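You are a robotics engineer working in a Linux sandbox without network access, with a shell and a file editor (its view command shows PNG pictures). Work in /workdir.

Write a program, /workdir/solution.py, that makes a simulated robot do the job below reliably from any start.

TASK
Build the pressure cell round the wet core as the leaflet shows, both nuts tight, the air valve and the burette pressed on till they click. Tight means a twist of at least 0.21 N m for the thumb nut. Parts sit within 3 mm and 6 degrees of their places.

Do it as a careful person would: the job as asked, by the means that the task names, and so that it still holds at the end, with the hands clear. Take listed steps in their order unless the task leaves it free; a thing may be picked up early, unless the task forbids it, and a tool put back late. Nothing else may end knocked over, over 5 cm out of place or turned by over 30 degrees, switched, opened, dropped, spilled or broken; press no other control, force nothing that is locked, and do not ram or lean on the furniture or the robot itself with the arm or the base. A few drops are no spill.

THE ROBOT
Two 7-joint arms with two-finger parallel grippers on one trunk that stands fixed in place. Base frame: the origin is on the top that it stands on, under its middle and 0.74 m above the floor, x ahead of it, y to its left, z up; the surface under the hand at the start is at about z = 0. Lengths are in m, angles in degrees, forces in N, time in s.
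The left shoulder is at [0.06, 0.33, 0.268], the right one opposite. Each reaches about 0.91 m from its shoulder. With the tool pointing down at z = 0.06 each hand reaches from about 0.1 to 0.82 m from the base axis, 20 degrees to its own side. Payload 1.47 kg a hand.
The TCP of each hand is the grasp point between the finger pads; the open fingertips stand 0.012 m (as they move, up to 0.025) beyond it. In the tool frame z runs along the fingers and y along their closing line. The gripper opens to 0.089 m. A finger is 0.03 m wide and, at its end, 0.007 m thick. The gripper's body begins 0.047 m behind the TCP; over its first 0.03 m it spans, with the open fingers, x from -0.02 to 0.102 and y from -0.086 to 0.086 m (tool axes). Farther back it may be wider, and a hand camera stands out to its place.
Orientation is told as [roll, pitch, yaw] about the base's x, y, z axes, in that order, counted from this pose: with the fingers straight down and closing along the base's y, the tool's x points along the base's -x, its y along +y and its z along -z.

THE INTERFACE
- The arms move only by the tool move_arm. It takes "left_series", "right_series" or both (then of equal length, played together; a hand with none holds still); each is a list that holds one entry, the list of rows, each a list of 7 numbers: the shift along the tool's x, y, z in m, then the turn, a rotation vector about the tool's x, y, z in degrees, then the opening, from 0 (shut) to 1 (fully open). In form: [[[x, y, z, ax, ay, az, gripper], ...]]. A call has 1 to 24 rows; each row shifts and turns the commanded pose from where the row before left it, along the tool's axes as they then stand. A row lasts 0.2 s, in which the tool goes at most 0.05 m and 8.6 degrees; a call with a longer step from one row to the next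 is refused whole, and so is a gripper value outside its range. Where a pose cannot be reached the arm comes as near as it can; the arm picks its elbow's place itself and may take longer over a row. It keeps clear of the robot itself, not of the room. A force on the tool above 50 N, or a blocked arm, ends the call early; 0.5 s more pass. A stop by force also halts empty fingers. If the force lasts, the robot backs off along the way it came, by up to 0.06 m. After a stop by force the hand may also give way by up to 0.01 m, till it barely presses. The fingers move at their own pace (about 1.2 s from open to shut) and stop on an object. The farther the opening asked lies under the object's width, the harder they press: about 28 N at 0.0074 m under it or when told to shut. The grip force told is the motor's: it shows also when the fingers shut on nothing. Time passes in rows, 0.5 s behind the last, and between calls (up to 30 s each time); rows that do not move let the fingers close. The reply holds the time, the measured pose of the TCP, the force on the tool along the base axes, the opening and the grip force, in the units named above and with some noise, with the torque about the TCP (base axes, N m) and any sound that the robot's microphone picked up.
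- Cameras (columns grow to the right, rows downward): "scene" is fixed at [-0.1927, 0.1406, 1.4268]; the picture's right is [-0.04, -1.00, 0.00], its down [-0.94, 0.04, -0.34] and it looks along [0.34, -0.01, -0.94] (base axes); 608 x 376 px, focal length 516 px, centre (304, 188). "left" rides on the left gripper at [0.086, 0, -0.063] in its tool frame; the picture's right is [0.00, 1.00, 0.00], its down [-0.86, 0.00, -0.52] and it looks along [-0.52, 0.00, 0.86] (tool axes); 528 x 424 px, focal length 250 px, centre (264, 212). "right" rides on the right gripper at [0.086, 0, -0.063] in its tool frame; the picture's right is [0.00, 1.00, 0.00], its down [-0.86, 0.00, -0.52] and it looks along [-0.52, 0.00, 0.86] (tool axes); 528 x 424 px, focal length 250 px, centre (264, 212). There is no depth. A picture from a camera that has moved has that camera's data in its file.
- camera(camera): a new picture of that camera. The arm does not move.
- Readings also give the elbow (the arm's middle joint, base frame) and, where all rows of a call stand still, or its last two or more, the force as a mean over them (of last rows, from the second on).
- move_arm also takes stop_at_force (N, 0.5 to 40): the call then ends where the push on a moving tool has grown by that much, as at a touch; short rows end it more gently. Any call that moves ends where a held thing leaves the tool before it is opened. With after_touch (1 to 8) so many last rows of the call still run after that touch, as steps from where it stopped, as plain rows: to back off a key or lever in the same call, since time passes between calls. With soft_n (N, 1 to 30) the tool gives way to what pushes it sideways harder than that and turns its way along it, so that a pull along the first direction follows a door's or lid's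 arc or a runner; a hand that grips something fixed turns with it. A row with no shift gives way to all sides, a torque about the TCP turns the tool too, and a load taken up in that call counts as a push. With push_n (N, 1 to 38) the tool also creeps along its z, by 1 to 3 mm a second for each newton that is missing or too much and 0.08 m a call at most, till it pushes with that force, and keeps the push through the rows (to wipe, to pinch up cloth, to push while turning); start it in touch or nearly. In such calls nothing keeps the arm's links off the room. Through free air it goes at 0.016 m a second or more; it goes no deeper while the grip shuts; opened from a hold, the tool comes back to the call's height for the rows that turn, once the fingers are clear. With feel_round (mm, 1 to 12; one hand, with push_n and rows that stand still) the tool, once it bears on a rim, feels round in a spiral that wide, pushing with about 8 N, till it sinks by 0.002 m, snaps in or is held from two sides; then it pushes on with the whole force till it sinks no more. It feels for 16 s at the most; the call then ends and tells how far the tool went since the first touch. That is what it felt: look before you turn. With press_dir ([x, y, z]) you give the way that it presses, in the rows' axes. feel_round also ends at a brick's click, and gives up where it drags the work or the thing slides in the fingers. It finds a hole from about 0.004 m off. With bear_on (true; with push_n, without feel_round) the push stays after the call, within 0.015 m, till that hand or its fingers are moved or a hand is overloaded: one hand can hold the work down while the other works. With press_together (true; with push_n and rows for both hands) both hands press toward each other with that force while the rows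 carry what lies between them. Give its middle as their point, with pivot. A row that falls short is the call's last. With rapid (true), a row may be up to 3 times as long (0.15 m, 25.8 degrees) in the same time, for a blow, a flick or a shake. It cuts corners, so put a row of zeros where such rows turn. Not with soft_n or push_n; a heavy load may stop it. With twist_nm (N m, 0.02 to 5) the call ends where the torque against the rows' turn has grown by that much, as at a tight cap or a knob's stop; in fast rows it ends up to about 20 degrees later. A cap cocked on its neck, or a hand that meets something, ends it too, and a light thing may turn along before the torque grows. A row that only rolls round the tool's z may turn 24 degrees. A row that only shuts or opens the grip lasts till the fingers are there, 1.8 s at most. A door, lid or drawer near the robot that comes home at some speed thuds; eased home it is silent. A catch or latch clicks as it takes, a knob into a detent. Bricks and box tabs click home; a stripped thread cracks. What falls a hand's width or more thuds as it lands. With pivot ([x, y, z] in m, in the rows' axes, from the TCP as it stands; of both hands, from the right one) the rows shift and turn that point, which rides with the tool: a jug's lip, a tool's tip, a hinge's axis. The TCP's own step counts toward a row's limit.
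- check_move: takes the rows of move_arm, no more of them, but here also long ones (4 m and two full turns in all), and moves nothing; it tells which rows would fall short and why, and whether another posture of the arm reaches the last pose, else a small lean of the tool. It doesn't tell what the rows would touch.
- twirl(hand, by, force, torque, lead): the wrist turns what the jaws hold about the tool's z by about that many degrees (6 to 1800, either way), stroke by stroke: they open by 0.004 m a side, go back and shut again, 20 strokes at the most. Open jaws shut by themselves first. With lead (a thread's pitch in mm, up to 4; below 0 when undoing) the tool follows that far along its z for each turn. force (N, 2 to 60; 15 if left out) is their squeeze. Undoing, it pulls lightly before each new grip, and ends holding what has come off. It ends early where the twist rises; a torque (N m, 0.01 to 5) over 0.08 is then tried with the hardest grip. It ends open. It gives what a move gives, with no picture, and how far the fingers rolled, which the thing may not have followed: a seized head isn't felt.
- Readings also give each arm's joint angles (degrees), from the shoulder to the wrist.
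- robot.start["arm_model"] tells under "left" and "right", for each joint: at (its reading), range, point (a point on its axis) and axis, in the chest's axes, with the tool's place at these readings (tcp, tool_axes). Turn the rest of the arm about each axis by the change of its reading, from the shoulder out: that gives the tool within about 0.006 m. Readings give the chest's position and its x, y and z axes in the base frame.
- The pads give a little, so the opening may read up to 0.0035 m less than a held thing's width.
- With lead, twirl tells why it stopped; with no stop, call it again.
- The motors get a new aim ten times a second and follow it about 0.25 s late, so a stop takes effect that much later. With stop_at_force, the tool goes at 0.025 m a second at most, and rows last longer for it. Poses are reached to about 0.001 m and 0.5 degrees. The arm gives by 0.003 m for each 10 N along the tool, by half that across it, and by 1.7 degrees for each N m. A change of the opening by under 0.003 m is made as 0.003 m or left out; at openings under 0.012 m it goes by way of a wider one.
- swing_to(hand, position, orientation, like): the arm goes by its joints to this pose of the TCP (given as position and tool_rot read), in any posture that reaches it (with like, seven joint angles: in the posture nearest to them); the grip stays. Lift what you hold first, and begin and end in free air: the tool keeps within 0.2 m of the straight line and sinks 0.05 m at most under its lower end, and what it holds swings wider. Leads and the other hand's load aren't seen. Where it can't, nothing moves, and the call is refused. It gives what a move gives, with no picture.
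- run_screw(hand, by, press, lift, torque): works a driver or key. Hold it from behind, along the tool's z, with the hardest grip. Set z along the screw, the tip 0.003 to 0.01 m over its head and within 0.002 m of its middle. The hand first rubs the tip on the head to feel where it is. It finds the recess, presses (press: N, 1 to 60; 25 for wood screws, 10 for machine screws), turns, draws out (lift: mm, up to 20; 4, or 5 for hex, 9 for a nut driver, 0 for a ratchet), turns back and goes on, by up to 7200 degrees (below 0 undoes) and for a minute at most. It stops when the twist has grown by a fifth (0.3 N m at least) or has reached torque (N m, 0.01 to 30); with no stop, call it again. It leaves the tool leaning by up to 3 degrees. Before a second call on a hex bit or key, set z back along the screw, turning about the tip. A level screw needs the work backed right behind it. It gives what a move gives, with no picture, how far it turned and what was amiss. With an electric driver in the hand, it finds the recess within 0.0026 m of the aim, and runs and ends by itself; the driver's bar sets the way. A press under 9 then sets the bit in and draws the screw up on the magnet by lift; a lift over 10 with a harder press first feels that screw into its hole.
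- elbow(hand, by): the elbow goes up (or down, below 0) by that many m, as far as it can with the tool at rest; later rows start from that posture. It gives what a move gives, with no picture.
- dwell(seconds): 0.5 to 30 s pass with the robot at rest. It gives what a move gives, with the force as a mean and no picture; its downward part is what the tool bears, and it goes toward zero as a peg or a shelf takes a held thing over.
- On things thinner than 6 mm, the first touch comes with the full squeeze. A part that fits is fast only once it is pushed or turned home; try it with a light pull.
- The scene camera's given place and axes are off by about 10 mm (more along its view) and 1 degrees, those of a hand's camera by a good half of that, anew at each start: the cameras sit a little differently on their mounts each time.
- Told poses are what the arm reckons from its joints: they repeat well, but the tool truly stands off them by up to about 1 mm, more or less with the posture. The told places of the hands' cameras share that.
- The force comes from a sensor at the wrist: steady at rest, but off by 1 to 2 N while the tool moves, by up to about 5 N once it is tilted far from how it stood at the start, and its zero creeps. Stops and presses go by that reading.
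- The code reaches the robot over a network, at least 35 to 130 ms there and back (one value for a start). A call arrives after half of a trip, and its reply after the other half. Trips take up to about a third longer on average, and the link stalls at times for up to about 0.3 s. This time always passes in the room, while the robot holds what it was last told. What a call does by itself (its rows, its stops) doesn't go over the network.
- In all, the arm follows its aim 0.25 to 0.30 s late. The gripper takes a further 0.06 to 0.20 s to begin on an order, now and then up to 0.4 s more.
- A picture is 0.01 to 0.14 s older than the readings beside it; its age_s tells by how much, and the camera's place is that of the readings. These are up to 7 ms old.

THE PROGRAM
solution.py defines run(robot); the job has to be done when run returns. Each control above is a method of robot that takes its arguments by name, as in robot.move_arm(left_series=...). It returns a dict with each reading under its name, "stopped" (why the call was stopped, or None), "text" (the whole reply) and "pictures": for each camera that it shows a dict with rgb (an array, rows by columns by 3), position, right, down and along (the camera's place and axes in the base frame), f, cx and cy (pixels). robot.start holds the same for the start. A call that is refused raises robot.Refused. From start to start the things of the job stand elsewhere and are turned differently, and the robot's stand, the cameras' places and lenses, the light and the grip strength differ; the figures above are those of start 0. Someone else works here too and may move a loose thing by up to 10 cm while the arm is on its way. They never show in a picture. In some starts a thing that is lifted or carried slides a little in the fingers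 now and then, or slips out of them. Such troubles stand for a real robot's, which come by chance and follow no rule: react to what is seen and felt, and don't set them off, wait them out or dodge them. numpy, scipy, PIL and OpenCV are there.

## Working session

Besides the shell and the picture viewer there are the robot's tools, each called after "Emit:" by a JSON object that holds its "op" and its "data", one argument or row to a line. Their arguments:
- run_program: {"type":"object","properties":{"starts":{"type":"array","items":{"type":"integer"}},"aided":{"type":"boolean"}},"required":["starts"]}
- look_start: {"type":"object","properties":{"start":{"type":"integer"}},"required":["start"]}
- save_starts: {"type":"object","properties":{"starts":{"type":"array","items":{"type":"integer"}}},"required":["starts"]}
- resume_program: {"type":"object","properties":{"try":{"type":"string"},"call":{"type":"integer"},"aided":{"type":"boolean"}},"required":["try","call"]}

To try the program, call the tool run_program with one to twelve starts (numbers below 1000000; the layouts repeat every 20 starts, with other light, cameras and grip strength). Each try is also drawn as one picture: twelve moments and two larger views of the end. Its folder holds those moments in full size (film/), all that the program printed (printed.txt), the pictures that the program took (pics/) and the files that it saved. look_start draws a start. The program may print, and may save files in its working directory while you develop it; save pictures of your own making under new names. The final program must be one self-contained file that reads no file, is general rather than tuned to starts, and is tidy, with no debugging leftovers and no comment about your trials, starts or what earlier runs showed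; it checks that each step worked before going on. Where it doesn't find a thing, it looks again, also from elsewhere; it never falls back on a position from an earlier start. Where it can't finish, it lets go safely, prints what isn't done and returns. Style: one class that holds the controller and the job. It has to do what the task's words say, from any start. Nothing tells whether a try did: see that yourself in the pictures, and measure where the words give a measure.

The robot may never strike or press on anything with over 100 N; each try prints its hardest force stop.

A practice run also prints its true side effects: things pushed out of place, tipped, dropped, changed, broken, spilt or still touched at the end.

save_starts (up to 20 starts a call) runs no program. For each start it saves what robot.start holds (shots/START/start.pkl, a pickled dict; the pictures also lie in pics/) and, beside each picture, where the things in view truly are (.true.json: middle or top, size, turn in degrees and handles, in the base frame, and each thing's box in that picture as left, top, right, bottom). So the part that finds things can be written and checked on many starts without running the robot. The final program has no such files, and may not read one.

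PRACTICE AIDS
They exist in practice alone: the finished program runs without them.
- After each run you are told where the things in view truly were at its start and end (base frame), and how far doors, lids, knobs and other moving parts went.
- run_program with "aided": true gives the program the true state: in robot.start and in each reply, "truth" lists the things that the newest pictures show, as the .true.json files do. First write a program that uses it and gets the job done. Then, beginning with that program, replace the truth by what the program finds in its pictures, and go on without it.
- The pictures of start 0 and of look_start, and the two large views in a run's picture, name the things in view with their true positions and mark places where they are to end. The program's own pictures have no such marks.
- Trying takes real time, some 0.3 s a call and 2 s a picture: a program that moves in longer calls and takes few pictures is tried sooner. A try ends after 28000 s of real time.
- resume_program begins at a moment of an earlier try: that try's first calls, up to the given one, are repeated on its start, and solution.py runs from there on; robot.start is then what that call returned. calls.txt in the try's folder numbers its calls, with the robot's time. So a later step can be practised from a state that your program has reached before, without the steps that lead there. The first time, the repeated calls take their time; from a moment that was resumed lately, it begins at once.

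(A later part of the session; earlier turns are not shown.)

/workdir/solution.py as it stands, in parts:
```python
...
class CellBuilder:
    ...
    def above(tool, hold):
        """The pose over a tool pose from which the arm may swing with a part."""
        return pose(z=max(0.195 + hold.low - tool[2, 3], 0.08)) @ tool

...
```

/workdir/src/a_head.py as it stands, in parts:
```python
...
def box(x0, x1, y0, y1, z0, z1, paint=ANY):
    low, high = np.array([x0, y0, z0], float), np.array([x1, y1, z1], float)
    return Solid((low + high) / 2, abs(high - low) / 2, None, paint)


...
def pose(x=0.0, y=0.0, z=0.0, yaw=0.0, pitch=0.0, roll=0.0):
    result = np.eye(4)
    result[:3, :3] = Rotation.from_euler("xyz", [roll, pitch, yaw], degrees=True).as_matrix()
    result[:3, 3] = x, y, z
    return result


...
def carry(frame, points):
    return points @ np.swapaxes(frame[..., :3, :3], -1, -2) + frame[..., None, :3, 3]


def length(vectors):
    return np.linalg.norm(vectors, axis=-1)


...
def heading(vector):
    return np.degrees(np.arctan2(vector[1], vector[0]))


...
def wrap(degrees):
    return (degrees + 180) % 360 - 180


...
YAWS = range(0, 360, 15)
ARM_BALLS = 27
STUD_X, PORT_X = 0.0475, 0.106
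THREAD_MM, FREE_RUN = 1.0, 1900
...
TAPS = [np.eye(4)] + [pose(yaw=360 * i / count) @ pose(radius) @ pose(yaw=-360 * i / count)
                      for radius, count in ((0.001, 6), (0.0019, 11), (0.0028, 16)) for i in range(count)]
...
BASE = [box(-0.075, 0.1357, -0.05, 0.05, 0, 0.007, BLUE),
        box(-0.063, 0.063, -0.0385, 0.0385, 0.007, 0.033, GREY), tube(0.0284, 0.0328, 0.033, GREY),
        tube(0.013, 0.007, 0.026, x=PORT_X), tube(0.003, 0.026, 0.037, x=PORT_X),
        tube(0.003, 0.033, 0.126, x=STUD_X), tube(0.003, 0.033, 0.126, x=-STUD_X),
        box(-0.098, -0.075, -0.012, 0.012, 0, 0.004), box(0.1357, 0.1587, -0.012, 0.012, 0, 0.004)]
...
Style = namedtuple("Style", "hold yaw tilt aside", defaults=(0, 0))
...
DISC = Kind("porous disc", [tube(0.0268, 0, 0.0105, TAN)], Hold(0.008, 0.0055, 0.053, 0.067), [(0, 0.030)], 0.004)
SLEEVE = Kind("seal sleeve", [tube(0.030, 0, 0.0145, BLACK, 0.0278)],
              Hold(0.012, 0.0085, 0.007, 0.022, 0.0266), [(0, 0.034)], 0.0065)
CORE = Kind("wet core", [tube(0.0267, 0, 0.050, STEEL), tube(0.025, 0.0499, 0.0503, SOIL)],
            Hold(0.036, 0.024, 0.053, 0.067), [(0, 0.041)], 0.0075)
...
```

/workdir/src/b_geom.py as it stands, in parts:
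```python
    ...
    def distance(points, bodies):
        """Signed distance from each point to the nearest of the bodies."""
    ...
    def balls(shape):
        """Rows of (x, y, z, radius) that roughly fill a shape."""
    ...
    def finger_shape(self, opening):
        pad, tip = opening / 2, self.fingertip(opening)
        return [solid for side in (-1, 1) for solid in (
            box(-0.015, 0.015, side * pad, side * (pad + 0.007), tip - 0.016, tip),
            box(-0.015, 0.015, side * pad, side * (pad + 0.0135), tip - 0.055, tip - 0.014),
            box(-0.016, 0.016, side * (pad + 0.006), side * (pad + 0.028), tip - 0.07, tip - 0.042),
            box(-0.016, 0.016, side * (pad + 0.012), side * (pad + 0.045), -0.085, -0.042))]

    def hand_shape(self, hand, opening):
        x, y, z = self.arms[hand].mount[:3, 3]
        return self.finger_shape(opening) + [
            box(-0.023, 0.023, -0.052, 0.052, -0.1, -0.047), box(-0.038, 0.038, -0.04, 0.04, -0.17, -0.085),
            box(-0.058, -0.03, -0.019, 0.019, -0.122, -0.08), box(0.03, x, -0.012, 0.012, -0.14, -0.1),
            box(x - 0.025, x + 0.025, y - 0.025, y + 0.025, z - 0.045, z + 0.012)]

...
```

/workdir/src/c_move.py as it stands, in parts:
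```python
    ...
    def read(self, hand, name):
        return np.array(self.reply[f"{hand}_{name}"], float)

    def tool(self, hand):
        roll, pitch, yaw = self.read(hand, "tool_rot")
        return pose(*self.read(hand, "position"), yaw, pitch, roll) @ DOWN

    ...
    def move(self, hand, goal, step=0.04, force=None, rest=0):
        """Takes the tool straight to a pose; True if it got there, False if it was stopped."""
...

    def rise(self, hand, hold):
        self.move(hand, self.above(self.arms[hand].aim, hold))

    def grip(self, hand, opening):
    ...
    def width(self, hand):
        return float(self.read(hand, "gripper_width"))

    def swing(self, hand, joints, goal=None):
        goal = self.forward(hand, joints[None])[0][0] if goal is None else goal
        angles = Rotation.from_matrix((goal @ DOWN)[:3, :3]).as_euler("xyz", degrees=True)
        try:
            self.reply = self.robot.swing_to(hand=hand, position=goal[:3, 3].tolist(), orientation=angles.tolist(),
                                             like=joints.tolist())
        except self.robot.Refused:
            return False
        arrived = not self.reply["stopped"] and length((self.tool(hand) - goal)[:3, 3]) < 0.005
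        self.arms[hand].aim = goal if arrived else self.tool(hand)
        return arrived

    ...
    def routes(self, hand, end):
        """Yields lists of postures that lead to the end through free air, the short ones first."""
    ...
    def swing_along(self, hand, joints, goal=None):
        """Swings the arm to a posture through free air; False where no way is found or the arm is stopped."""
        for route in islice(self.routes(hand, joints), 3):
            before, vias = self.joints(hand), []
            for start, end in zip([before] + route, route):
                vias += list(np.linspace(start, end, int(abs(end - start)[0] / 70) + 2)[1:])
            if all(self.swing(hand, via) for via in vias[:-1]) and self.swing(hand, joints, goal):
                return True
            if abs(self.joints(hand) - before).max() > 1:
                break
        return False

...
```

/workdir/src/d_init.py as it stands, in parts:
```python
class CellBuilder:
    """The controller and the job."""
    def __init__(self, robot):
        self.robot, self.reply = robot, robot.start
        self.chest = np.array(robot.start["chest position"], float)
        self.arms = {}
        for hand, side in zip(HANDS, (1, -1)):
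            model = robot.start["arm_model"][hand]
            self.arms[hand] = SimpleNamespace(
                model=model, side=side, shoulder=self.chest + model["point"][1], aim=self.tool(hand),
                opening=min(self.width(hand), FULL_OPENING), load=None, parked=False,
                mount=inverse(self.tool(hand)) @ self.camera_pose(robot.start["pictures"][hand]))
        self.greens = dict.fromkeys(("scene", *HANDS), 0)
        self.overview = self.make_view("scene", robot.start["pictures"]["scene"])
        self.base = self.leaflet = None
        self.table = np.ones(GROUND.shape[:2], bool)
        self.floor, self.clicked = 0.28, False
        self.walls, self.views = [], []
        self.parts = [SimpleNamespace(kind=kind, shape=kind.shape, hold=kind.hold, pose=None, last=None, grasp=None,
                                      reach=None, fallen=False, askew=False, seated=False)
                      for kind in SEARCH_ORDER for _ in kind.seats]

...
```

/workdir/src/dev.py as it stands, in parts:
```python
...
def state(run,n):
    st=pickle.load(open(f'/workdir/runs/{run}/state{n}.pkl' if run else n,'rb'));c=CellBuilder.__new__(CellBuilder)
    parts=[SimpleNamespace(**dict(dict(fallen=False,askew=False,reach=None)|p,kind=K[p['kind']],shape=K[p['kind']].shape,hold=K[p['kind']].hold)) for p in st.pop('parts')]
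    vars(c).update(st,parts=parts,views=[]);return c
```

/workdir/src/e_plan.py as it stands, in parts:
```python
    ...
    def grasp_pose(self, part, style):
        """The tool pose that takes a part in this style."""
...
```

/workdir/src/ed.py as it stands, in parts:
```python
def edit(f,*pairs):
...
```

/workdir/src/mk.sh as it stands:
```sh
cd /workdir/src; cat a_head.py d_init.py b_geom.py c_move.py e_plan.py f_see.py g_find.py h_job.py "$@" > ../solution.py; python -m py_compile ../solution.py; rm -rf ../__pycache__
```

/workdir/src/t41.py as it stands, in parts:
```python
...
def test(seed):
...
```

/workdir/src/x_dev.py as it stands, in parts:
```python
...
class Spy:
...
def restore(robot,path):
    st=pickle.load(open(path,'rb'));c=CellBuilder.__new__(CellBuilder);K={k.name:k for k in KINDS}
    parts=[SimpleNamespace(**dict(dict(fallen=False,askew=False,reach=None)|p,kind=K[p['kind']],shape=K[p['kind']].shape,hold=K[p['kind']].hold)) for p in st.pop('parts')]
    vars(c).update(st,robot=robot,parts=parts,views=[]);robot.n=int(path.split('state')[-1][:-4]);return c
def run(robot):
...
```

```bash
cd /workdir/src; cp ../solution.py old/exp_035.py; python - <<'E'
from ed import edit
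edit('b_geom.py',
("""            box(-0.023, 0.023, -0.052, 0.052, -0.1, -0.047), box(-0.038, 0.038, -0.04, 0.04, -0.17, -0.085),
            box(-0.058, -0.03, -0.019, 0.019, -0.122, -0.08), box(0.03, x, -0.012, 0.012, -0.14, -0.1),
            box(x - 0.025, x + 0.025, y - 0.025, y + 0.025, z - 0.045, z + 0.012)]""",
"""            box(-0.023, 0.033, -0.052, 0.052, -0.067, -0.046), box(-0.023, 0.029, -0.052, 0.052, -0.1, -0.047),
            box(-0.038, 0.038, -0.04, 0.04, -0.17, -0.085), box(-0.058, -0.03, -0.019, 0.019, -0.122, -0.08),
            box(0.03, x, -0.012, 0.012, -0.14, -0.1),
            box(x - 0.025, x + 0.025, y - 0.025, y + 0.025, z - 0.045, z + 0.012)]"""))
edit('c_move.py',
("""    def rise(self, hand, hold):
        self.move(hand, self.above(self.arms[hand].aim, hold))
""","""    def bumped(self):
        return "force" in (self.reply["stopped"] or "")

    def rise(self, hand, hold):
        \"\"\"Lifts the tool clear of the work; where it catches, it is eased out a little to one side or another.\"\"\"
        goal = self.above(self.arms[hand].aim, hold)
        self.move(hand, goal)
        caught = self.tool(hand)
        for shift in TAPS[-16::4]:
            if self.bumped():
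                self.move(hand, shift @ caught, 0.002, force=8)
                self.move(hand, shift @ goal, 0.005, force=12)
"""),
("""        arrived = not self.reply["stopped"] and length((self.tool(hand) - goal)[:3, 3]) < 0.005
""","""        self.bumps += self.bumped()
        arrived = not self.reply["stopped"] and length((self.tool(hand) - goal)[:3, 3]) < 0.005
"""),
("""        for route in islice(self.routes(hand, joints), 3):
""","""        if self.bumps >= MOST_BUMPS:
            return False
        for route in islice(self.routes(hand, joints), 3):
"""))
edit('d_init.py',("self.floor, self.clicked = 0.28, False","self.floor, self.clicked, self.bumps = 0.28, False, 0"))
edit('a_head.py',("ARM_BALLS = 27\n","ARM_BALLS, MOST_BUMPS = 27, 5\n"))
edit('x_dev.py',("vars(c).update(st,robot","c.bumps=0;vars(c).update(st,robot"))
E
cat > x_exp.py <<'E'
def run(robot):
    c=restore(Spy(robot),'/workdir/runs/032_start200/state64.pkl');c.reply=robot.start
    h='right';c.arms[h].aim=c.tool(h);c.arms[h].opening=c.width(h)
    def rep(tag): print(tag,c.read(h,'position'),c.read(h,'tool_rot'),'F',c.read(h,'wrist_force'),'M',c.read(h,'moment'),c.reply['stopped'])
    rep('start');home=c.tool(h)
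    for i in range(4):
        c.rise(h,DISC.hold);rep('risen')
        if c.reply['stopped']: break
        c.move(h,pose(z=0.04)@home,0.02);c.move(h,home,0.005,5);c.move(h,pose(y=-0.0005*i)@home,0.001,3);rep('down')
E
sh mk.sh x_dev.py x_exp.py; grep -h "'stopped'" ../runs/03[012]*/trace.txt | grep -o "'stopped': '[^']*'" | sed 's/[0-9]\+/N/g' | sort | uniq -c; sed -n 1,30p dev.py
```

```text
      5 'stopped': 'it turns too hard, or the strokes slip, at about N.N N m'
      2 'stopped': 'stopped (left hand): the held thing left the '
     35 'stopped': 'stopped (right hand): the force on the tool p'
     56 'stopped': 'stopped in row N (left hand): the force on t'
    100 'stopped': 'stopped in row N (left hand): the force on th'
     22 'stopped': 'stopped in row N (right hand): the force on '
     69 'stopped': 'stopped in row N (right hand): the force on t'
      1 'stopped': 'stopped in row N (right hand): the held thing'
     29 'stopped': 'the twist at the wrist rose to the torque asked for'
import pickle,numpy as np,cv2,sys,time,os
np.set_printoptions(precision=4,suppress=True,linewidth=170)
FILES='a_head d_init b_geom c_move e_plan f_see g_find h_job'.split()
exec(''.join(open(f'/workdir/src/{f}.py').read() for f in FILES if os.path.exists(f'/workdir/src/{f}.py')))
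def load(run):
    LOG,TR,start=pickle.load(open(f'/workdir/runs/{run}/log.pkl','rb'))
    c=CellBuilder(SimpleNamespace(start=start));V=[]
    for n in ('scene','left','right'):
        v=c.make_view(n,start['pictures'][n]);v.tag='start';v.truth=start.get('truth');V.append(v)
    for h,tag,r,p,T in LOG:
        c.reply=r;v=c.make_view(h,p);v.tag=tag;v.truth=T;v.reply=r;V.append(v)
    return c,V,TR
def draw(c,v,bodies,sc=2,crop=None,col=(255,0,255)):
    im=cv2.resize(v.rgb,None,fx=sc,fy=sc,interpolation=cv2.INTER_CUBIC);eye=c.camera(v)[:3,3];U=[]
    for F,sh in bodies:
        le=(inverse(F)@c.camera(v))[:3,3];P,_=c.outline(sh,le,3*max(length(le),0.08)/v.f);P=carry(F,P)
        P=P[c.trace(eye,P-eye,list(bodies)+[f for f in v.fingers],-0.0003)[0]>=1];u=(c.project(v,P)[0]+0.5)*sc-0.5;U.append(u)
        for p in u[(abs(u)<5000).all(1)]: cv2.circle(im,(int(round(p[0])),int(round(p[1]))),1 if sc>2 else 0,col,-1)
    if crop:
        m=(U[0].min(0)+U[0].max(0))/2 if len(U[0]) else (264*sc,212*sc);im=cv2.getRectSubPix(im,crop,(float(round(m[0]))+0.5,float(round(m[1]))+0.5))
    return im
def sheet(ims,cols,out='/workdir/v/m.png'):
    ims=list(ims)
    while len(ims)%cols: ims.append(ims[0]*0)
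    cv2.imwrite(out,np.vstack([np.hstack(ims[i:i+cols]) for i in range(0,len(ims),cols)])[:,:,::-1])
def truth_parts(TR):
    out=[]
    for t in TR:
        for k in KINDS:
            if k.name==t['name']:
```

Emit:
{"op": "resume_program", "data": {
  "try": "032_start200",
  "call": 62
}}

```text
start 200: the program ran to its end; ended at 155 s after 22 calls; force stops 2, the hardest at 50 N; side effects: none; picture: runs/036_start200/film.png
truly, at the start (base frame, m): porous disc middle [0.224, 0.134, 0.006], turned 146.0 degrees; seal sleeve middle [0.362, 0.457, 0.008], turned -158.0 degrees; wet core middle [0.564, 0.235, 0.025], turned -22.0 degrees; seal collar middle [0.727, 0.204, 0.007], turned 145.0 degrees; cell head middle [0.469, 0.087, 0.018], turned 92.0 degrees; spacer middle [0.159, -0.078, 0.005], turned 176.0 degrees; spacer middle [0.109, 0.219, 0.005], turned -148.0 degrees; air valve middle [0.285, 0.247, 0.011], turned -129.0 degrees; burette middle [0.319, -0.134, 0.064], turned 134.0 degrees; thumb nut middle [0.202, 0.023, 0.008], turned -122.0 degrees; thumb nut middle [0.243, -0.042, 0.008], turned -68.0 degrees; leaflet middle [0.532, -0.123, 0.133], turned -130.0 degrees
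truly, at the end (base frame, m): porous disc middle [0.414, 0.18, 0.036], turned 100.0 degrees; seal sleeve middle [0.362, 0.457, 0.008], turned -158.0 degrees; wet core middle [0.564, 0.235, 0.025], turned -22.0 degrees; seal collar middle [0.727, 0.204, 0.007], turned 145.0 degrees; cell head middle [0.469, 0.087, 0.018], turned 92.0 degrees; spacer middle [0.159, -0.078, 0.005], turned 176.0 degrees; spacer middle [0.109, 0.219, 0.005], turned -148.0 degrees; air valve middle [0.285, 0.247, 0.011], turned -129.0 degrees; burette middle [0.319, -0.134, 0.064], turned 134.0 degrees; thumb nut middle [0.202, 0.023, 0.008], turned -122.0 degrees; thumb nut middle [0.243, -0.042, 0.008], turned -68.0 degrees; leaflet middle [0.532, -0.123, 0.133], turned -130.0 degrees
start [0.4143 0.1796 0.0594] [ 0.2 -1.9 89.8] F [-0.2  0.5  0.3] M [-0.07 -0.03  0.01] None
risen [0.417  0.1803 0.2001] [ 0.2 -1.9 89.8] F [0.  0.3 0.1] M [-0.05 -0.02  0.  ] None
down [0.4139 0.1805 0.0595] [ 0.2 -1.9 89.8] F [-0.2  0.   0. ] M [ 0.   -0.04  0.01] None
risen [0.4138 0.1798 0.2001] [ 0.2 -1.9 89.8] F [ 0.   0.3 -0.5] M [-0.05  0.    0.  ] None
down [0.4144 0.1805 0.0609] [ 0.2 -1.9 89.8] F [-0.1  0.2  0. ] M [-0.04 -0.03  0.  ] None
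risen [0.4145 0.1807 0.2024] [ 0.2 -2.  89.8] F [-0.2  0.2  0.2] M [-0.02 -0.04  0.  ] None
down [0.4141 0.1797 0.061 ] [ 0.2 -1.9 89.8] F [ 0.3  0.1 -0.1] M [-0.01  0.04  0.01] None
risen [0.4157 0.1775 0.2007] [ 0.  -2.  89.7] F [-0.1  0.3 -0.3] M [-0.05 -0.01  0.  ] None
down [0.4133 0.1793 0.0602] [ 0.  -2.  89.7] F [0.2 0.7 0.2] M [-0.06  0.02 -0.01] stopped in row 2 (right hand): the force on the tool changed by as much as was asked; the commanded pose now lies on the row's line, as far along as the tool got
```

```bash
cd /workdir/src; nproc; cat > t46.py <<'E'
from dev import *
c=state(None,'/workdir/src/room54.pkl')
for kind in (DISC,SLEEVE,CORE):
    p=[p for p in c.parts if p.kind is kind][0];p.shape=kind.shape;p.pose=c.base@pose(0,0,kind.seats[0][1])
    for aside in (0,0.009,-0.009)[:1 if kind.hold.wall else 3]:
        out=[]
        for yaw in range(-60,61,15):
            T=c.grasp_pose(p,Style(kind.hold,yaw+heading(c.base[:,0])-heading(p.pose[:,2]),0,aside))
            B=c.balls(c.hand_shape('left',kind.hold.wide-0.005));pts=carry(T,B[:,:3]);big=B[:,3]>0.009
            g=c.distance(pts,[(c.base,BASE)])-B[:,3]
            out.append('%d:%.1f/%.1f'%(round(wrap(heading(T[:,0])-heading(c.base[:,0])+180)),g[big].min()*1000,g[~big].min()*1000))
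        print(kind.name,aside,'z %.3f'%T[2,3],' '.join(out))
print(len(B))
E
python t46.py; wc -l o1.txt o2.txt; head -50 o1.txt | cut -c1-150
```

```text
2
porous disc 0 z 0.058 -60:-12.2/4.2 -45:0.1/4.2 -30:5.2/4.2 -15:7.2/4.2 0:2.1/4.2 15:4.8/4.2 30:5.2/4.2 45:0.1/4.2 60:-12.2/4.2
porous disc 0.009 z 0.058 -60:-9.2/-2.4 -45:-5.6/4.2 -30:-3.8/4.2 -15:1.4/4.2 0:4.5/4.2 15:1.4/4.2 30:-3.8/4.2 45:-5.6/4.2 60:-9.2/-2.4
porous disc -0.009 z 0.058 -60:-11.2/-2.4 -45:0.0/4.2 -30:6.2/4.2 -15:-0.6/4.2 0:-6.8/4.2 15:-3.7/4.2 30:6.1/4.2 45:0.0/4.2 60:-11.2/-2.4
seal sleeve 0 z 0.067 -60:-7.1/5.8 -45:-2.3/9.2 -30:5.9/9.2 -15:6.5/9.2 0:10.9/9.2 15:10.0/9.2 30:7.1/9.2 45:7.6/9.2 60:-0.6/5.8
wet core 0 z 0.087 -60:6.0/6.1 -45:10.1/15.6 -30:13.1/25.0 -15:16.7/33.7 0:14.1/33.7 15:16.0/33.7 30:13.1/25.0 45:10.1/15.6 60:6.0/6.1
wet core 0.009 z 0.087 -60:-2.1/-2.4 -45:7.9/6.6 -30:8.4/16.8 -15:10.8/27.2 0:12.7/33.7 15:10.8/27.2 30:8.4/16.8 45:7.9/6.6 60:-2.1/-2.4
wet core -0.009 z 0.087 -60:-2.1/-2.4 -45:10.3/6.6 -30:13.8/16.8 -15:12.3/27.2 0:8.5/33.7 15:10.3/27.2 30:13.8/16.8 45:10.3/6.6 60:-2.1/-2.4
112
  12 o1.txt
  12 o2.txt
  24 total
0.22                                                
0.20     ......                           ......    
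0.18   ..........                       ..........  
0.16  ............                     ............ 
0.14  ...X####X...                     ....####.... 
0.12 ...X######X...       .....       ....######o...
0.10 ..o########o..     .........     ...########...
0.08 ..X########X..    ...........    ...########...
0.06 ..X########X...   ....###....   ....########...
0.04 ..X########X..   ....#####....   ...########...
0.02 ...########o..   ...#######...   ...########...
0.00 ...########...   ...#######...   ...########...
```

```bash
cd /workdir/src; sed -i 's/box(-0.023, 0.033, -0.052/box(-0.023, 0.035, -0.052/' b_geom.py; python t46.py; (OMP_NUM_THREADS=1 python t41.py 0 30 > o1.txt 2>&1 & OMP_NUM_THREADS=1 python t41.py 30 60 > o2.txt 2>&1; wait); cat o1.txt o2.txt | cut -c1-150
```

```text
porous disc 0 z 0.058 -60:-12.7/4.2 -45:-1.5/4.2 -30:3.2/4.2 -15:7.2/4.2 0:2.1/4.2 15:4.8/4.2 30:3.2/4.2 45:-1.5/4.2 60:-12.7/4.2
porous disc 0.009 z 0.058 -60:-10.9/-2.4 -45:-5.6/4.2 -30:-5.8/4.2 -15:-0.5/4.2 0:2.8/4.2 15:-0.5/4.2 30:-5.8/4.2 45:-5.6/4.2 60:-10.9/-2.4
porous disc -0.009 z 0.058 -60:-11.2/-2.4 -45:0.0/4.2 -30:6.2/4.2 -15:-0.6/4.2 0:-6.8/4.2 15:-3.7/4.2 30:6.1/4.2 45:0.0/4.2 60:-11.2/-2.4
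seal sleeve 0 z 0.067 -60:-7.2/5.8 -45:-4.3/9.2 -30:4.0/9.2 -15:6.5/9.2 0:9.6/9.2 15:8.0/9.2 30:5.3/9.2 45:7.3/9.2 60:-0.6/5.8
wet core 0 z 0.087 -60:6.0/6.1 -45:9.3/15.6 -30:11.8/25.0 -15:15.2/33.7 0:14.1/33.7 15:15.2/33.7 30:11.8/25.0 45:9.3/15.6 60:6.0/6.1
wet core 0.009 z 0.087 -60:-2.1/-2.4 -45:7.8/6.6 -30:7.8/16.8 -15:9.8/27.2 0:11.6/33.7 15:9.8/27.2 30:7.8/16.8 45:7.8/6.6 60:-2.1/-2.4
wet core -0.009 z 0.087 -60:-2.1/-2.4 -45:10.3/6.6 -30:13.8/16.8 -15:12.3/27.2 0:8.5/33.7 15:10.3/27.2 30:13.8/16.8 45:10.3/6.6 60:-2.1/-2.4
118
0 54 9s 
1 56 13s dis>1 | col>1
2 57 10s dis>1
3 58 13s val>2
4 48 10s 
5 45 10s NONE thumb nut [ 0.078 -0.01 ]
6 55 11s 
7 52 9s 
8 49 9s 
9 43 10s 
10 54 12s col>1 | val>2
11 56 10s dis>1 | col>1
12 57 10s dis>1
13 58 8s 
14 41 9s 
15 46 9s NONE thumb nut [ 0.411 -0.041]
16 51 10s 
17 59 9s NONE thumb nut [0.092 0.004]
18 53 10s 
19 44 10s 
20 54 10s col>1
21 56 8s col>1
22 57 10s dis>1 | col>1
23 58 8s 
24 48 10s col>1
25 45 9s 
26 55 9s 
27 52 10s 
28 49 10s 
29 43 9s 
30 54 12s sle>1 | col>1
31 56 14s dis>1 | NONE spacer [-0.02   0.251] | val>2
32 57 15s dis>1 | col>1 | val>2
33 58 11s dis>1
34 41 10s 
35 46 10s 
36 51 9s 
37 59 8s 
38 53 9s 
39 44 12s val>2
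40 54 12s sle>1 | val>2
41 56 12s col>1 | val>2
42 57 9s dis>1 | NONE thumb nut [ 0.095 -0.24 ]
43 58 10s 
44 48 11s 
45 45 11s val>2
46 55 11s 
47 52 9s 
48 49 13s col>1
49 43 9s 
50 54 11s sle>1 | col>1 | val>2
51 56 7s 
52 57 12s dis>1 | col>1 | val>2
53 58 10s val>2
54 41 8s 
55 46 9s 
56 51 8s 
57 59 9s 
58 53 8s 
59 44 8s 
```

```bash
cd /workdir/src; sed -i 's/box(x - 0.025, x + 0.025, y - 0.025/box(x - 0.02, x + 0.025, y - 0.025/' b_geom.py; python t46.py | head -1; cat > t47.py <<'E'
from t41 import *
def old(self, hand, opening):
        x, y, z = self.arms[hand].mount[:3, 3]
        return self.finger_shape(opening) + [
            box(-0.023, 0.023, -0.052, 0.052, -0.1, -0.047), box(-0.038, 0.038, -0.04, 0.04, -0.17, -0.085),
            box(-0.058, -0.03, -0.019, 0.019, -0.122, -0.08), box(0.03, x, -0.012, 0.012, -0.14, -0.1),
            box(x - 0.025, x + 0.025, y - 0.025, y + 0.025, z - 0.045, z + 0.012)]
if sys.argv[1]=='old': CellBuilder.hand_shape=old
for s in (5,15,17,31,42): test(s)
E
(OMP_NUM_THREADS=1 python t47.py old > o1.txt 2>&1 & OMP_NUM_THREADS=1 python t47.py new > o2.txt 2>&1; wait); cat o1.txt o2.txt
```

```text
porous disc 0 z 0.058 -60:-12.7/4.2 -45:-1.5/4.2 -30:3.2/4.2 -15:8.3/4.2 0:6.9/4.2 15:8.3/4.2 30:3.2/4.2 45:-1.5/4.2 60:-12.7/4.2
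5 45 8s NONE thumb nut [ 0.078 -0.01 ]
15 46 7s NONE thumb nut [ 0.411 -0.041]
17 59 7s NONE thumb nut [0.092 0.004]
31 56 10s dis>1 | NONE spacer [-0.02   0.251] | val>1
42 57 7s dis>1
5 45 9s NONE thumb nut [ 0.078 -0.01 ]
15 46 9s NONE thumb nut [ 0.411 -0.041]
17 59 8s NONE thumb nut [0.092 0.004]
31 56 11s dis>1 | NONE spacer [-0.02   0.251] | val>2
42 57 8s dis>1 | NONE thumb nut [ 0.095 -0.24 ]
```

```bash
cd /workdir/src; sh mk.sh x_dev.py; cat an.py | head -50
```

```text
import sys,glob,re,os,numpy as np
def flush(cur,out):
    s=' ; '.join(out)
    if out and not re.fullmatch(r'(plan \w+,S\(\d+,\d+,0\) ; )?snap\d+|(\d+T? ?;? ?)+',s): print(' ',cur,'|',s[:int(os.environ.get('W',400))])
for d in sorted(sum([glob.glob(f'/workdir/runs/{a}*') for a in sys.argv[1:]],[])):
    print('==',d.split('/')[-1]);cur='';out=[];L=[re.sub(' +',' ',l.strip()) for l in open(d+'/trace.txt')]
    for i,l in enumerate(L):
        o=None
        if l.startswith(('> install','> tighten')):
            flush(cur,out);cur=(l.split('(')[1].split(',')[0].split(' ')[-1] if 'install' in l else 'tighten')+l[l.rindex(' #'):l.rindex(' w')];out=[]
        elif l.startswith('plan') and l.endswith('None'): o='NOPLAN'
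        elif l.startswith('plan'): plan=l[l.index('= (')+3:l.rindex(',[')];o='plan '+plan if out or re.search(r'S\(w|,-?[1-9]\d?,0\)',plan) else None
        elif l.startswith('lose'): o='LOSE'+l[5:].split('P[')[0].split(' ')[-1]+l.split('P[')[1].split(']')[0]
        elif l.startswith(('FAILED','REFUSED','CHECK','Traceback')): o=l[:15] if l[0]=='F' else l[:18] if l[0]=='R' else l[:110]
        elif l.startswith('< pick False'): o='nopick'
        elif l.startswith('load'):
            v=np.array(l.split('[')[1].split(']')[0].split(),float);t=np.array(l.split('[')[2].split(']')[0].split(),float)
            if abs(v).max()>1.2 or abs(t).max()>1.5: o=f'slid{l.split()[1][4:]}{v.round(1).tolist()}/{t[1]}'
        elif l.startswith('measure') and L[i-1].startswith('match') and float(l.split()[-1])<0.4 or l.startswith('match') and float(l.split()[1])<0.35: o='WEAK'+l[:5]+l.split()[-1][:4]
        elif l.startswith('search') and cur and out: o='s'+l.split("'")[1].split()[-1][:3]+l.split('(')[1][:4]
        elif 'heard' in l: o=l[l.index("'heard'")+9:].split("'")[1]+(l.split("stop_at_force': ")[1].split('}')[0] if 'stop_at_force' in l else '')
        elif l.startswith('< twirl'): o=l[9:].split(',')[0].split('.')[0]+('' if l.endswith(',0)') else 'T' if l.endswith(',0.3)') else 'H'+l.split(',')[1])
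        elif "'stop_at_force': 8" in l and 'stopped' in l: o='TOUCH'+l.split()[0]
        elif l.startswith('#') and 'stop_at_force' not in l and 'twirl' not in l and "'stopped'" in l: o='STOP'+l.split()[0]+l[l.index("'stopped'")+10:][:50]
        if o: out.append(o)
    flush(cur,out)
```

Emit:
{"op": "run_program", "data": {
  "starts": [200,220,221,222,223,224,226,227,229,230,231,235]
}}

```text
start 200: the program ran to its end; ended at 1152 s after 646 calls; force stops 0; side effects: none; picture: runs/037_start200/film.png
truly, at the start (base frame, m): porous disc middle [0.224, 0.134, 0.006], turned 146.0 degrees; seal sleeve middle [0.362, 0.457, 0.008], turned -158.0 degrees; wet core middle [0.564, 0.235, 0.025], turned -22.0 degrees; seal collar middle [0.727, 0.204, 0.007], turned 145.0 degrees; cell head middle [0.469, 0.087, 0.018], turned 92.0 degrees; spacer middle [0.159, -0.078, 0.005], turned 176.0 degrees; spacer middle [0.109, 0.219, 0.005], turned -148.0 degrees; air valve middle [0.285, 0.247, 0.011], turned -129.0 degrees; burette middle [0.319, -0.134, 0.064], turned 134.0 degrees; thumb nut middle [0.202, 0.023, 0.008], turned -122.0 degrees; thumb nut middle [0.243, -0.042, 0.008], turned -68.0 degrees; leaflet middle [0.532, -0.123, 0.133], turned -130.0 degrees
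truly, at the end (base frame, m): seal sleeve middle [0.414, 0.18, 0.042], turned 106.0 degrees; wet core middle [0.415, 0.18, 0.066], turned -37.0 degrees; seal collar middle [0.414, 0.18, 0.089], turned 71.0 degrees; cell head middle [0.414, 0.18, 0.113], turned 45.0 degrees; spacer middle [0.381, 0.147, 0.112], turned -40.0 degrees; air valve middle [0.414, 0.18, 0.144], turned 48.0 degrees; burette middle [0.339, 0.106, 0.092], turned 134.0 degrees; thumb nut middle [0.38, 0.147, 0.125], turned 61.0 degrees; thumb nut middle [0.447, 0.214, 0.125], turned 79.0 degrees
END cpu=58 wall=2313

start 220: the program ran to its end; ended at 839 s after 383 calls; force stops 0; side effects: none; picture: runs/037_start220/film.png
truly, at the start (base frame, m): porous disc middle [0.224, 0.134, 0.006], turned 146.0 degrees; seal sleeve middle [0.362, 0.457, 0.008], turned -158.0 degrees; wet core middle [0.564, 0.235, 0.025], turned -22.0 degrees; seal collar middle [0.727, 0.204, 0.007], turned 145.0 degrees; cell head middle [0.469, 0.087, 0.018], turned 92.0 degrees; spacer middle [0.159, -0.078, 0.005], turned 176.0 degrees; air valve middle [0.285, 0.247, 0.011], turned -129.0 degrees; burette middle [0.319, -0.134, 0.064], turned 134.0 degrees; thumb nut middle [0.202, 0.023, 0.008], turned -122.0 degrees; thumb nut middle [0.243, -0.042, 0.008], turned -68.0 degrees; leaflet middle [0.532, -0.123, 0.133], turned -130.0 degrees
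truly, at the end (base frame, m): seal sleeve middle [0.414, 0.18, 0.042], turned 112.0 degrees; wet core middle [0.414, 0.18, 0.066], turned -37.0 degrees; seal collar middle [0.414, 0.18, 0.089], turned 71.0 degrees; cell head middle [0.415, 0.18, 0.113], turned 45.0 degrees; spacer middle [0.381, 0.147, 0.112], turned -53.0 degrees; air valve middle [0.415, 0.18, 0.144], turned 29.0 degrees; burette middle [0.339, 0.106, 0.092], turned 179.0 degrees; thumb nut middle [0.38, 0.147, 0.125], turned 61.0 degrees; thumb nut middle [0.447, 0.214, 0.125], turned 35.0 degrees
END cpu=50 wall=1722

start 221: the program ran to its end; ended at 900 s after 412 calls; force stops 0; side effects: none; picture: runs/037_start221/film.png
truly, at the start (base frame, m): porous disc middle [0.638, 0.321, 0.006], turned 166.0 degrees; seal sleeve middle [0.442, 0.382, 0.008], turned -126.0 degrees; wet core middle [0.57, 0.414, 0.025], turned -99.0 degrees; seal collar middle [0.571, 0.229, 0.007], turned 140.0 degrees; cell head middle [0.342, 0.268, 0.018], turned 167.0 degrees; spacer middle [0.193, 0.108, 0.005], turned -26.0 degrees; air valve middle [0.418, 0.074, 0.011], turned 4.0 degrees; burette middle [0.222, 0.062, 0.064], turned 100.0 degrees; thumb nut middle [0.371, 0.034, 0.008], turned 84.0 degrees; thumb nut middle [0.132, 0.149, 0.008], turned -1.0 degrees; leaflet middle [0.626, -0.027, 0.133], turned -131.0 degrees
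truly, at the end (base frame, m): seal sleeve middle [0.414, 0.18, 0.042], turned -172.0 degrees; wet core middle [0.415, 0.18, 0.066], turned -99.0 degrees; seal collar middle [0.414, 0.18, 0.089], turned 110.0 degrees; cell head middle [0.414, 0.18, 0.113], turned 45.0 degrees; spacer middle [0.447, 0.213, 0.112], turned -101.0 degrees; spacer middle [0.381, 0.147, 0.112], turned -43.0 degrees; air valve middle [0.414, 0.18, 0.144], turned 46.0 degrees; burette middle [0.339, 0.106, 0.092], turned 129.0 degrees; thumb nut middle [0.447, 0.214, 0.125], turned -102.0 degrees; thumb nut middle [0.38, 0.147, 0.125], turned 114.0 degrees
END cpu=48 wall=1801

start 222: the program ran to its end; ended at 852 s after 389 calls; force stops 0; side effects: none; picture: runs/037_start222/film.png
truly, at the start (base frame, m): porous disc middle [0.301, 0.246, 0.006], turned 24.0 degrees; seal sleeve middle [0.597, 0.45, 0.008], turned 9.0 degrees; wet core middle [0.471, 0.091, 0.025], turned -107.0 degrees; seal collar middle [0.758, 0.221, 0.007], turned -161.0 degrees; cell head middle [0.403, 0.43, 0.018], turned -47.0 degrees; spacer middle [0.345, 0.013, 0.005], turned -178.0 degrees; air valve middle [0.578, 0.203, 0.011], turned 104.0 degrees; burette middle [0.186, -0.015, 0.064], turned 168.0 degrees; thumb nut middle [0.395, 0.323, 0.008], turned 140.0 degrees; thumb nut middle [0.262, 0.095, 0.008], turned 126.0 degrees; leaflet middle [0.557, -0.091, 0.133], turned -139.0 degrees
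truly, at the end (base frame, m): seal sleeve middle [0.414, 0.18, 0.042], turned -52.0 degrees; wet core middle [0.415, 0.18, 0.066], turned -108.0 degrees; seal collar middle [0.415, 0.18, 0.089], turned 108.0 degrees; cell head middle [0.414, 0.181, 0.113], turned -135.0 degrees; spacer middle [0.38, 0.146, 0.112], turned -89.0 degrees; air valve middle [0.414, 0.18, 0.144], turned -60.0 degrees; burette middle [0.339, 0.106, 0.092], turned -147.0 degrees; thumb nut middle [0.447, 0.214, 0.125], turned -131.0 degrees; thumb nut middle [0.38, 0.147, 0.125], turned -88.0 degrees
END cpu=46 wall=1749

start 223: the program ran to its end; ended at 914 s after 445 calls; force stops 0; side effects: none; picture: runs/037_start223/film.png
truly, at the start (base frame, m): porous disc middle [0.521, 0.175, 0.006], turned -171.0 degrees; seal sleeve middle [0.64, 0.466, 0.008], turned -92.0 degrees; wet core middle [0.666, 0.29, 0.025], turned -166.0 degrees; seal collar middle [0.369, 0.422, 0.007], turned -128.0 degrees; cell head middle [0.257, 0.238, 0.018], turned -136.0 degrees; spacer middle [0.468, 0.101, 0.005], turned -148.0 degrees; spacer middle [0.262, -0.127, 0.005], turned -174.0 degrees; air valve middle [0.297, -0.069, 0.011], turned -25.0 degrees; burette middle [0.26, 0.052, 0.064], turned 150.0 degrees; thumb nut middle [0.129, 0.023, 0.008], turned -175.0 degrees; thumb nut middle [0.372, 0.01, 0.008], turned 176.0 degrees; leaflet middle [0.574, -0.074, 0.133], turned -139.0 degrees
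truly, at the end (base frame, m): seal sleeve middle [0.414, 0.18, 0.042], turned -166.0 degrees; wet core middle [0.414, 0.18, 0.066], turned 133.0 degrees; seal collar middle [0.414, 0.18, 0.089], turned -178.0 degrees; cell head middle [0.415, 0.18, 0.113], turned -135.0 degrees; spacer middle [0.381, 0.147, 0.112], turned -89.0 degrees; air valve middle [0.414, 0.18, 0.144], turned 149.0 degrees; burette middle [0.339, 0.106, 0.092], turned -135.0 degrees; thumb nut middle [0.38, 0.147, 0.125], turned -42.0 degrees; thumb nut middle [0.447, 0.214, 0.125], turned -108.0 degrees
END cpu=48 wall=1793

start 224: the program ran to its end; ended at 864 s after 397 calls; force stops 0; side effects: none; picture: runs/037_start224/film.png
truly, at the start (base frame, m): porous disc middle [0.516, 0.135, 0.006], turned 149.0 degrees; seal sleeve middle [0.693, 0.478, 0.008], turned -83.0 degrees; wet core middle [0.359, 0.475, 0.025], turned 47.0 degrees; seal collar middle [0.635, 0.281, 0.007], turned -16.0 degrees; cell head middle [0.491, 0.338, 0.018], turned 34.0 degrees; spacer middle [0.115, -0.021, 0.005], turned 53.0 degrees; spacer middle [0.215, -0.222, 0.005], turned 38.0 degrees; air valve middle [0.44, 0.049, 0.011], turned 108.0 degrees; burette middle [0.294, -0.023, 0.064], turned 109.0 degrees; thumb nut middle [0.384, -0.011, 0.008], turned -81.0 degrees; thumb nut middle [0.313, 0.188, 0.008], turned 31.0 degrees; leaflet middle [0.634, 0.01, 0.133], turned -134.0 degrees
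truly, at the end (base frame, m): seal sleeve middle [0.414, 0.18, 0.042], turned -154.0 degrees; wet core middle [0.414, 0.181, 0.066], turned -13.0 degrees; seal collar middle [0.414, 0.181, 0.089], turned -2.0 degrees; cell head middle [0.414, 0.18, 0.113], turned -135.0 degrees; spacer middle [0.381, 0.147, 0.112], turned 53.0 degrees; air valve middle [0.414, 0.181, 0.144], turned -134.0 degrees; burette middle [0.339, 0.106, 0.092], turned 124.0 degrees; thumb nut middle [0.38, 0.147, 0.125], turned 60.0 degrees; thumb nut middle [0.447, 0.214, 0.125], turned 147.0 degrees
END cpu=50 wall=1729

start 226: the program ran to its end; ended at 908 s after 416 calls; force stops 0; side effects: none; picture: runs/037_start226/film.png
truly, at the start (base frame, m): porous disc middle [0.53, 0.419, 0.006], turned -7.0 degrees; seal sleeve middle [0.499, 0.148, 0.008], turned 73.0 degrees; wet core middle [0.642, 0.223, 0.025], turned -131.0 degrees; seal collar middle [0.588, 0.35, 0.007], turned 43.0 degrees; cell head middle [0.263, 0.378, 0.018], turned 21.0 degrees; spacer middle [0.265, 0.25, 0.005], turned 152.0 degrees; spacer middle [0.207, 0.09, 0.005], turned 6.0 degrees; air valve middle [0.242, -0.024, 0.011], turned 152.0 degrees; burette middle [0.299, 0.001, 0.064], turned 113.0 degrees; thumb nut middle [0.439, 0.013, 0.008], turned -23.0 degrees; thumb nut middle [0.171, -0.123, 0.008], turned 159.0 degrees; leaflet middle [0.55, -0.08, 0.133], turned -139.0 degrees
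truly, at the end (base frame, m): seal sleeve middle [0.414, 0.18, 0.042], turned 12.0 degrees; wet core middle [0.415, 0.181, 0.066], turned 165.0 degrees; seal collar middle [0.415, 0.18, 0.089], turned 42.0 degrees; cell head middle [0.414, 0.18, 0.113], turned 45.0 degrees; spacer middle [0.381, 0.147, 0.112], turned 171.0 degrees; spacer middle [0.447, 0.213, 0.112], turned 51.0 degrees; air valve middle [0.414, 0.18, 0.144], turned -141.0 degrees; burette middle [0.339, 0.106, 0.092], turned 127.0 degrees; thumb nut middle [0.38, 0.147, 0.125], turned 74.0 degrees; thumb nut middle [0.447, 0.214, 0.125], turned -53.0 degrees
END cpu=65 wall=1797

start 227: the program ran to its end; ended at 509 s after 317 calls; force stops 0; side effects: none; picture: runs/037_start227/film.png
truly, at the start (base frame, m): porous disc middle [0.353, 0.245, 0.006], turned -78.0 degrees; seal sleeve middle [0.673, 0.246, 0.008], turned 13.0 degrees; wet core middle [0.58, 0.566, 0.025], turned 79.0 degrees; seal collar middle [0.523, 0.132, 0.007], turned -9.0 degrees; cell head middle [0.476, 0.362, 0.018], turned -99.0 degrees; spacer middle [0.382, -0.068, 0.005], turned 154.0 degrees; spacer middle [0.108, 0.109, 0.005], turned -25.0 degrees; air valve middle [0.349, -0.018, 0.011], turned 36.0 degrees; burette middle [0.198, -0.001, 0.064], turned 127.0 degrees; thumb nut middle [0.275, 0.155, 0.008], turned 81.0 degrees; thumb nut middle [0.269, -0.183, 0.008], turned -17.0 degrees; leaflet middle [0.564, -0.085, 0.133], turned -133.0 degrees
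truly, at the end (base frame, m): seal sleeve middle [0.413, 0.18, 0.042], turned -32.0 degrees; wet core middle [0.413, 0.18, 0.066], turned 4.0 degrees; seal collar middle [0.413, 0.181, 0.089], turned -28.0 degrees; cell head middle [0.414, 0.18, 0.114], turned -134.0 degrees; spacer middle [0.38, 0.147, 0.113], turned -176.0 degrees; spacer middle [0.447, 0.214, 0.113], turned 50.0 degrees; air valve middle [0.349, -0.018, 0.011], turned 36.0 degrees; burette middle [0.198, -0.001, 0.064], turned 127.0 degrees; thumb nut middle [0.275, 0.155, 0.008], turned 81.0 degrees; thumb nut middle [0.111, -0.394, 0.008], turned 128.0 degrees
Stopped: the thumb nut could not be brought into its place. Not done: fit the thumb nut, fit the thumb nut, tighten the thumb nuts, fit the air valve, fit the burette.
END cpu=136 wall=1016

start 229: the program ran to its end; ended at 929 s after 447 calls; force stops 0; side effects: none; picture: runs/037_start229/film.png
truly, at the start (base frame, m): porous disc middle [0.48, 0.299, 0.006], turned -88.0 degrees; seal sleeve middle [0.572, 0.377, 0.008], turned -50.0 degrees; wet core middle [0.556, 0.243, 0.025], turned -163.0 degrees; seal collar middle [0.278, 0.392, 0.007], turned 29.0 degrees; cell head middle [0.351, 0.268, 0.018], turned -138.0 degrees; spacer middle [0.371, 0.05, 0.005], turned 29.0 degrees; spacer middle [0.538, 0.071, 0.005], turned 29.0 degrees; air valve middle [0.447, 0.068, 0.011], turned -58.0 degrees; burette middle [0.188, 0.042, 0.064], turned 116.0 degrees; thumb nut middle [0.243, 0.105, 0.008], turned 112.0 degrees; thumb nut middle [0.265, 0.043, 0.008], turned -21.0 degrees; leaflet middle [0.554, -0.123, 0.133], turned -136.0 degrees
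truly, at the end (base frame, m): seal sleeve middle [0.414, 0.181, 0.042], turned -97.0 degrees; wet core middle [0.414, 0.181, 0.066], turned 152.0 degrees; seal collar middle [0.415, 0.181, 0.089], turned -16.0 degrees; cell head middle [0.414, 0.179, 0.113], turned -135.0 degrees; spacer middle [0.447, 0.214, 0.112], turned 140.0 degrees; spacer middle [0.381, 0.147, 0.112], turned -23.0 degrees; air valve middle [0.414, 0.18, 0.144], turned -151.0 degrees; burette middle [0.339, 0.106, 0.092], turned -153.0 degrees; thumb nut middle [0.447, 0.214, 0.125], turned -61.0 degrees; thumb nut middle [0.38, 0.147, 0.125], turned 123.0 degrees
END cpu=50 wall=1789

start 230: the program ran to its end; ended at 901 s after 405 calls; force stops 0; side effects: none; picture: runs/037_start230/film.png
truly, at the start (base frame, m): porous disc middle [0.461, 0.341, 0.006], turned 85.0 degrees; seal sleeve middle [0.62, 0.184, 0.008], turned 127.0 degrees; wet core middle [0.793, 0.35, 0.025], turned 179.0 degrees; seal collar middle [0.714, 0.147, 0.007], turned -121.0 degrees; cell head middle [0.325, 0.231, 0.018], turned -120.0 degrees; spacer middle [0.216, 0.179, 0.005], turned -36.0 degrees; spacer middle [0.396, 0.057, 0.005], turned 74.0 degrees; air valve middle [0.476, 0.047, 0.011], turned -102.0 degrees; burette middle [0.253, 0.072, 0.064], turned 117.0 degrees; thumb nut middle [0.507, 0.099, 0.008], turned 156.0 degrees; thumb nut middle [0.262, -0.032, 0.008], turned -2.0 degrees; leaflet middle [0.517, -0.127, 0.133], turned -134.0 degrees
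truly, at the end (base frame, m): seal sleeve middle [0.414, 0.18, 0.042], turned 81.0 degrees; wet core middle [0.414, 0.18, 0.066], turned -136.0 degrees; seal collar middle [0.414, 0.18, 0.089], turned 164.0 degrees; cell head middle [0.414, 0.18, 0.113], turned -135.0 degrees; spacer middle [0.447, 0.214, 0.112], turned -6.0 degrees; spacer middle [0.38, 0.147, 0.112], turned 157.0 degrees; air valve middle [0.414, 0.18, 0.144], turned 150.0 degrees; burette middle [0.339, 0.106, 0.092], turned -152.0 degrees; thumb nut middle [0.38, 0.147, 0.125], turned -176.0 degrees; thumb nut middle [0.447, 0.214, 0.125], turned 75.0 degrees
END cpu=48 wall=1796

start 231: the program ran to its end; ended at 886 s after 402 calls; force stops 0; side effects: none; picture: runs/037_start231/film.png
truly, at the start (base frame, m): porous disc middle [0.514, 0.337, 0.006], turned 112.0 degrees; seal sleeve middle [0.39, 0.35, 0.008], turned 40.0 degrees; wet core middle [0.651, 0.344, 0.025], turned 43.0 degrees; seal collar middle [0.486, 0.098, 0.007], turned -70.0 degrees; cell head middle [0.36, -0.024, 0.018], turned -28.0 degrees; spacer middle [0.251, 0.236, 0.005], turned -173.0 degrees; spacer middle [0.239, -0.063, 0.005], turned -33.0 degrees; air valve middle [0.299, -0.12, 0.011], turned 145.0 degrees; burette middle [0.202, -0.014, 0.064], turned 133.0 degrees; thumb nut middle [0.269, 0.11, 0.008], turned -65.0 degrees; thumb nut middle [0.108, 0.114, 0.008], turned 19.0 degrees; leaflet middle [0.645, -0.014, 0.133], turned -140.0 degrees
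truly, at the end (base frame, m): seal sleeve middle [0.414, 0.18, 0.042], turned 25.0 degrees; wet core middle [0.415, 0.18, 0.066], turned -17.0 degrees; seal collar middle [0.415, 0.18, 0.089], turned -70.0 degrees; cell head middle [0.414, 0.18, 0.113], turned 45.0 degrees; spacer middle [0.381, 0.147, 0.112], turned -99.0 degrees; spacer middle [0.448, 0.214, 0.112], turned 22.0 degrees; air valve middle [0.414, 0.18, 0.144], turned -60.0 degrees; burette middle [0.339, 0.106, 0.092], turned 178.0 degrees; thumb nut middle [0.38, 0.147, 0.125], turned 46.0 degrees; thumb nut middle [0.447, 0.214, 0.125], turned -175.0 degrees
END cpu=50 wall=1783

start 235: the program ran to its end; ended at 830 s after 374 calls; force stops 0; side effects: none; picture: runs/037_start235/film.png
truly, at the start (base frame, m): porous disc middle [0.524, 0.43, 0.006], turned 166.0 degrees; seal sleeve middle [0.403, 0.354, 0.008], turned -24.0 degrees; wet core middle [0.52, 0.285, 0.025], turned 106.0 degrees; seal collar middle [0.681, 0.319, 0.007], turned 92.0 degrees; cell head middle [0.297, 0.176, 0.018], turned -144.0 degrees; spacer middle [0.403, 0.017, 0.005], turned 11.0 degrees; spacer middle [0.266, 0.042, 0.005], turned 8.0 degrees; air valve middle [0.468, 0.051, 0.011], turned -177.0 degrees; burette middle [0.32, -0.055, 0.064], turned 161.0 degrees; thumb nut middle [0.144, 0.083, 0.008], turned -49.0 degrees; thumb nut middle [0.502, 0.089, 0.008], turned -159.0 degrees; leaflet middle [0.536, -0.086, 0.133], turned -133.0 degrees
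truly, at the end (base frame, m): seal sleeve middle [0.414, 0.18, 0.042], turned -71.0 degrees; wet core middle [0.415, 0.18, 0.066], turned 122.0 degrees; seal collar middle [0.415, 0.18, 0.089], turned 32.0 degrees; cell head middle [0.414, 0.18, 0.113], turned -135.0 degrees; spacer middle [0.381, 0.146, 0.112], turned -34.0 degrees; air valve middle [0.414, 0.18, 0.144], turned 60.0 degrees; burette middle [0.339, 0.106, 0.092], turned -169.0 degrees; thumb nut middle [0.447, 0.214, 0.125], turned 133.0 degrees; thumb nut middle [0.38, 0.147, 0.125], turned -36.0 degrees
END cpu=48 wall=1734
```

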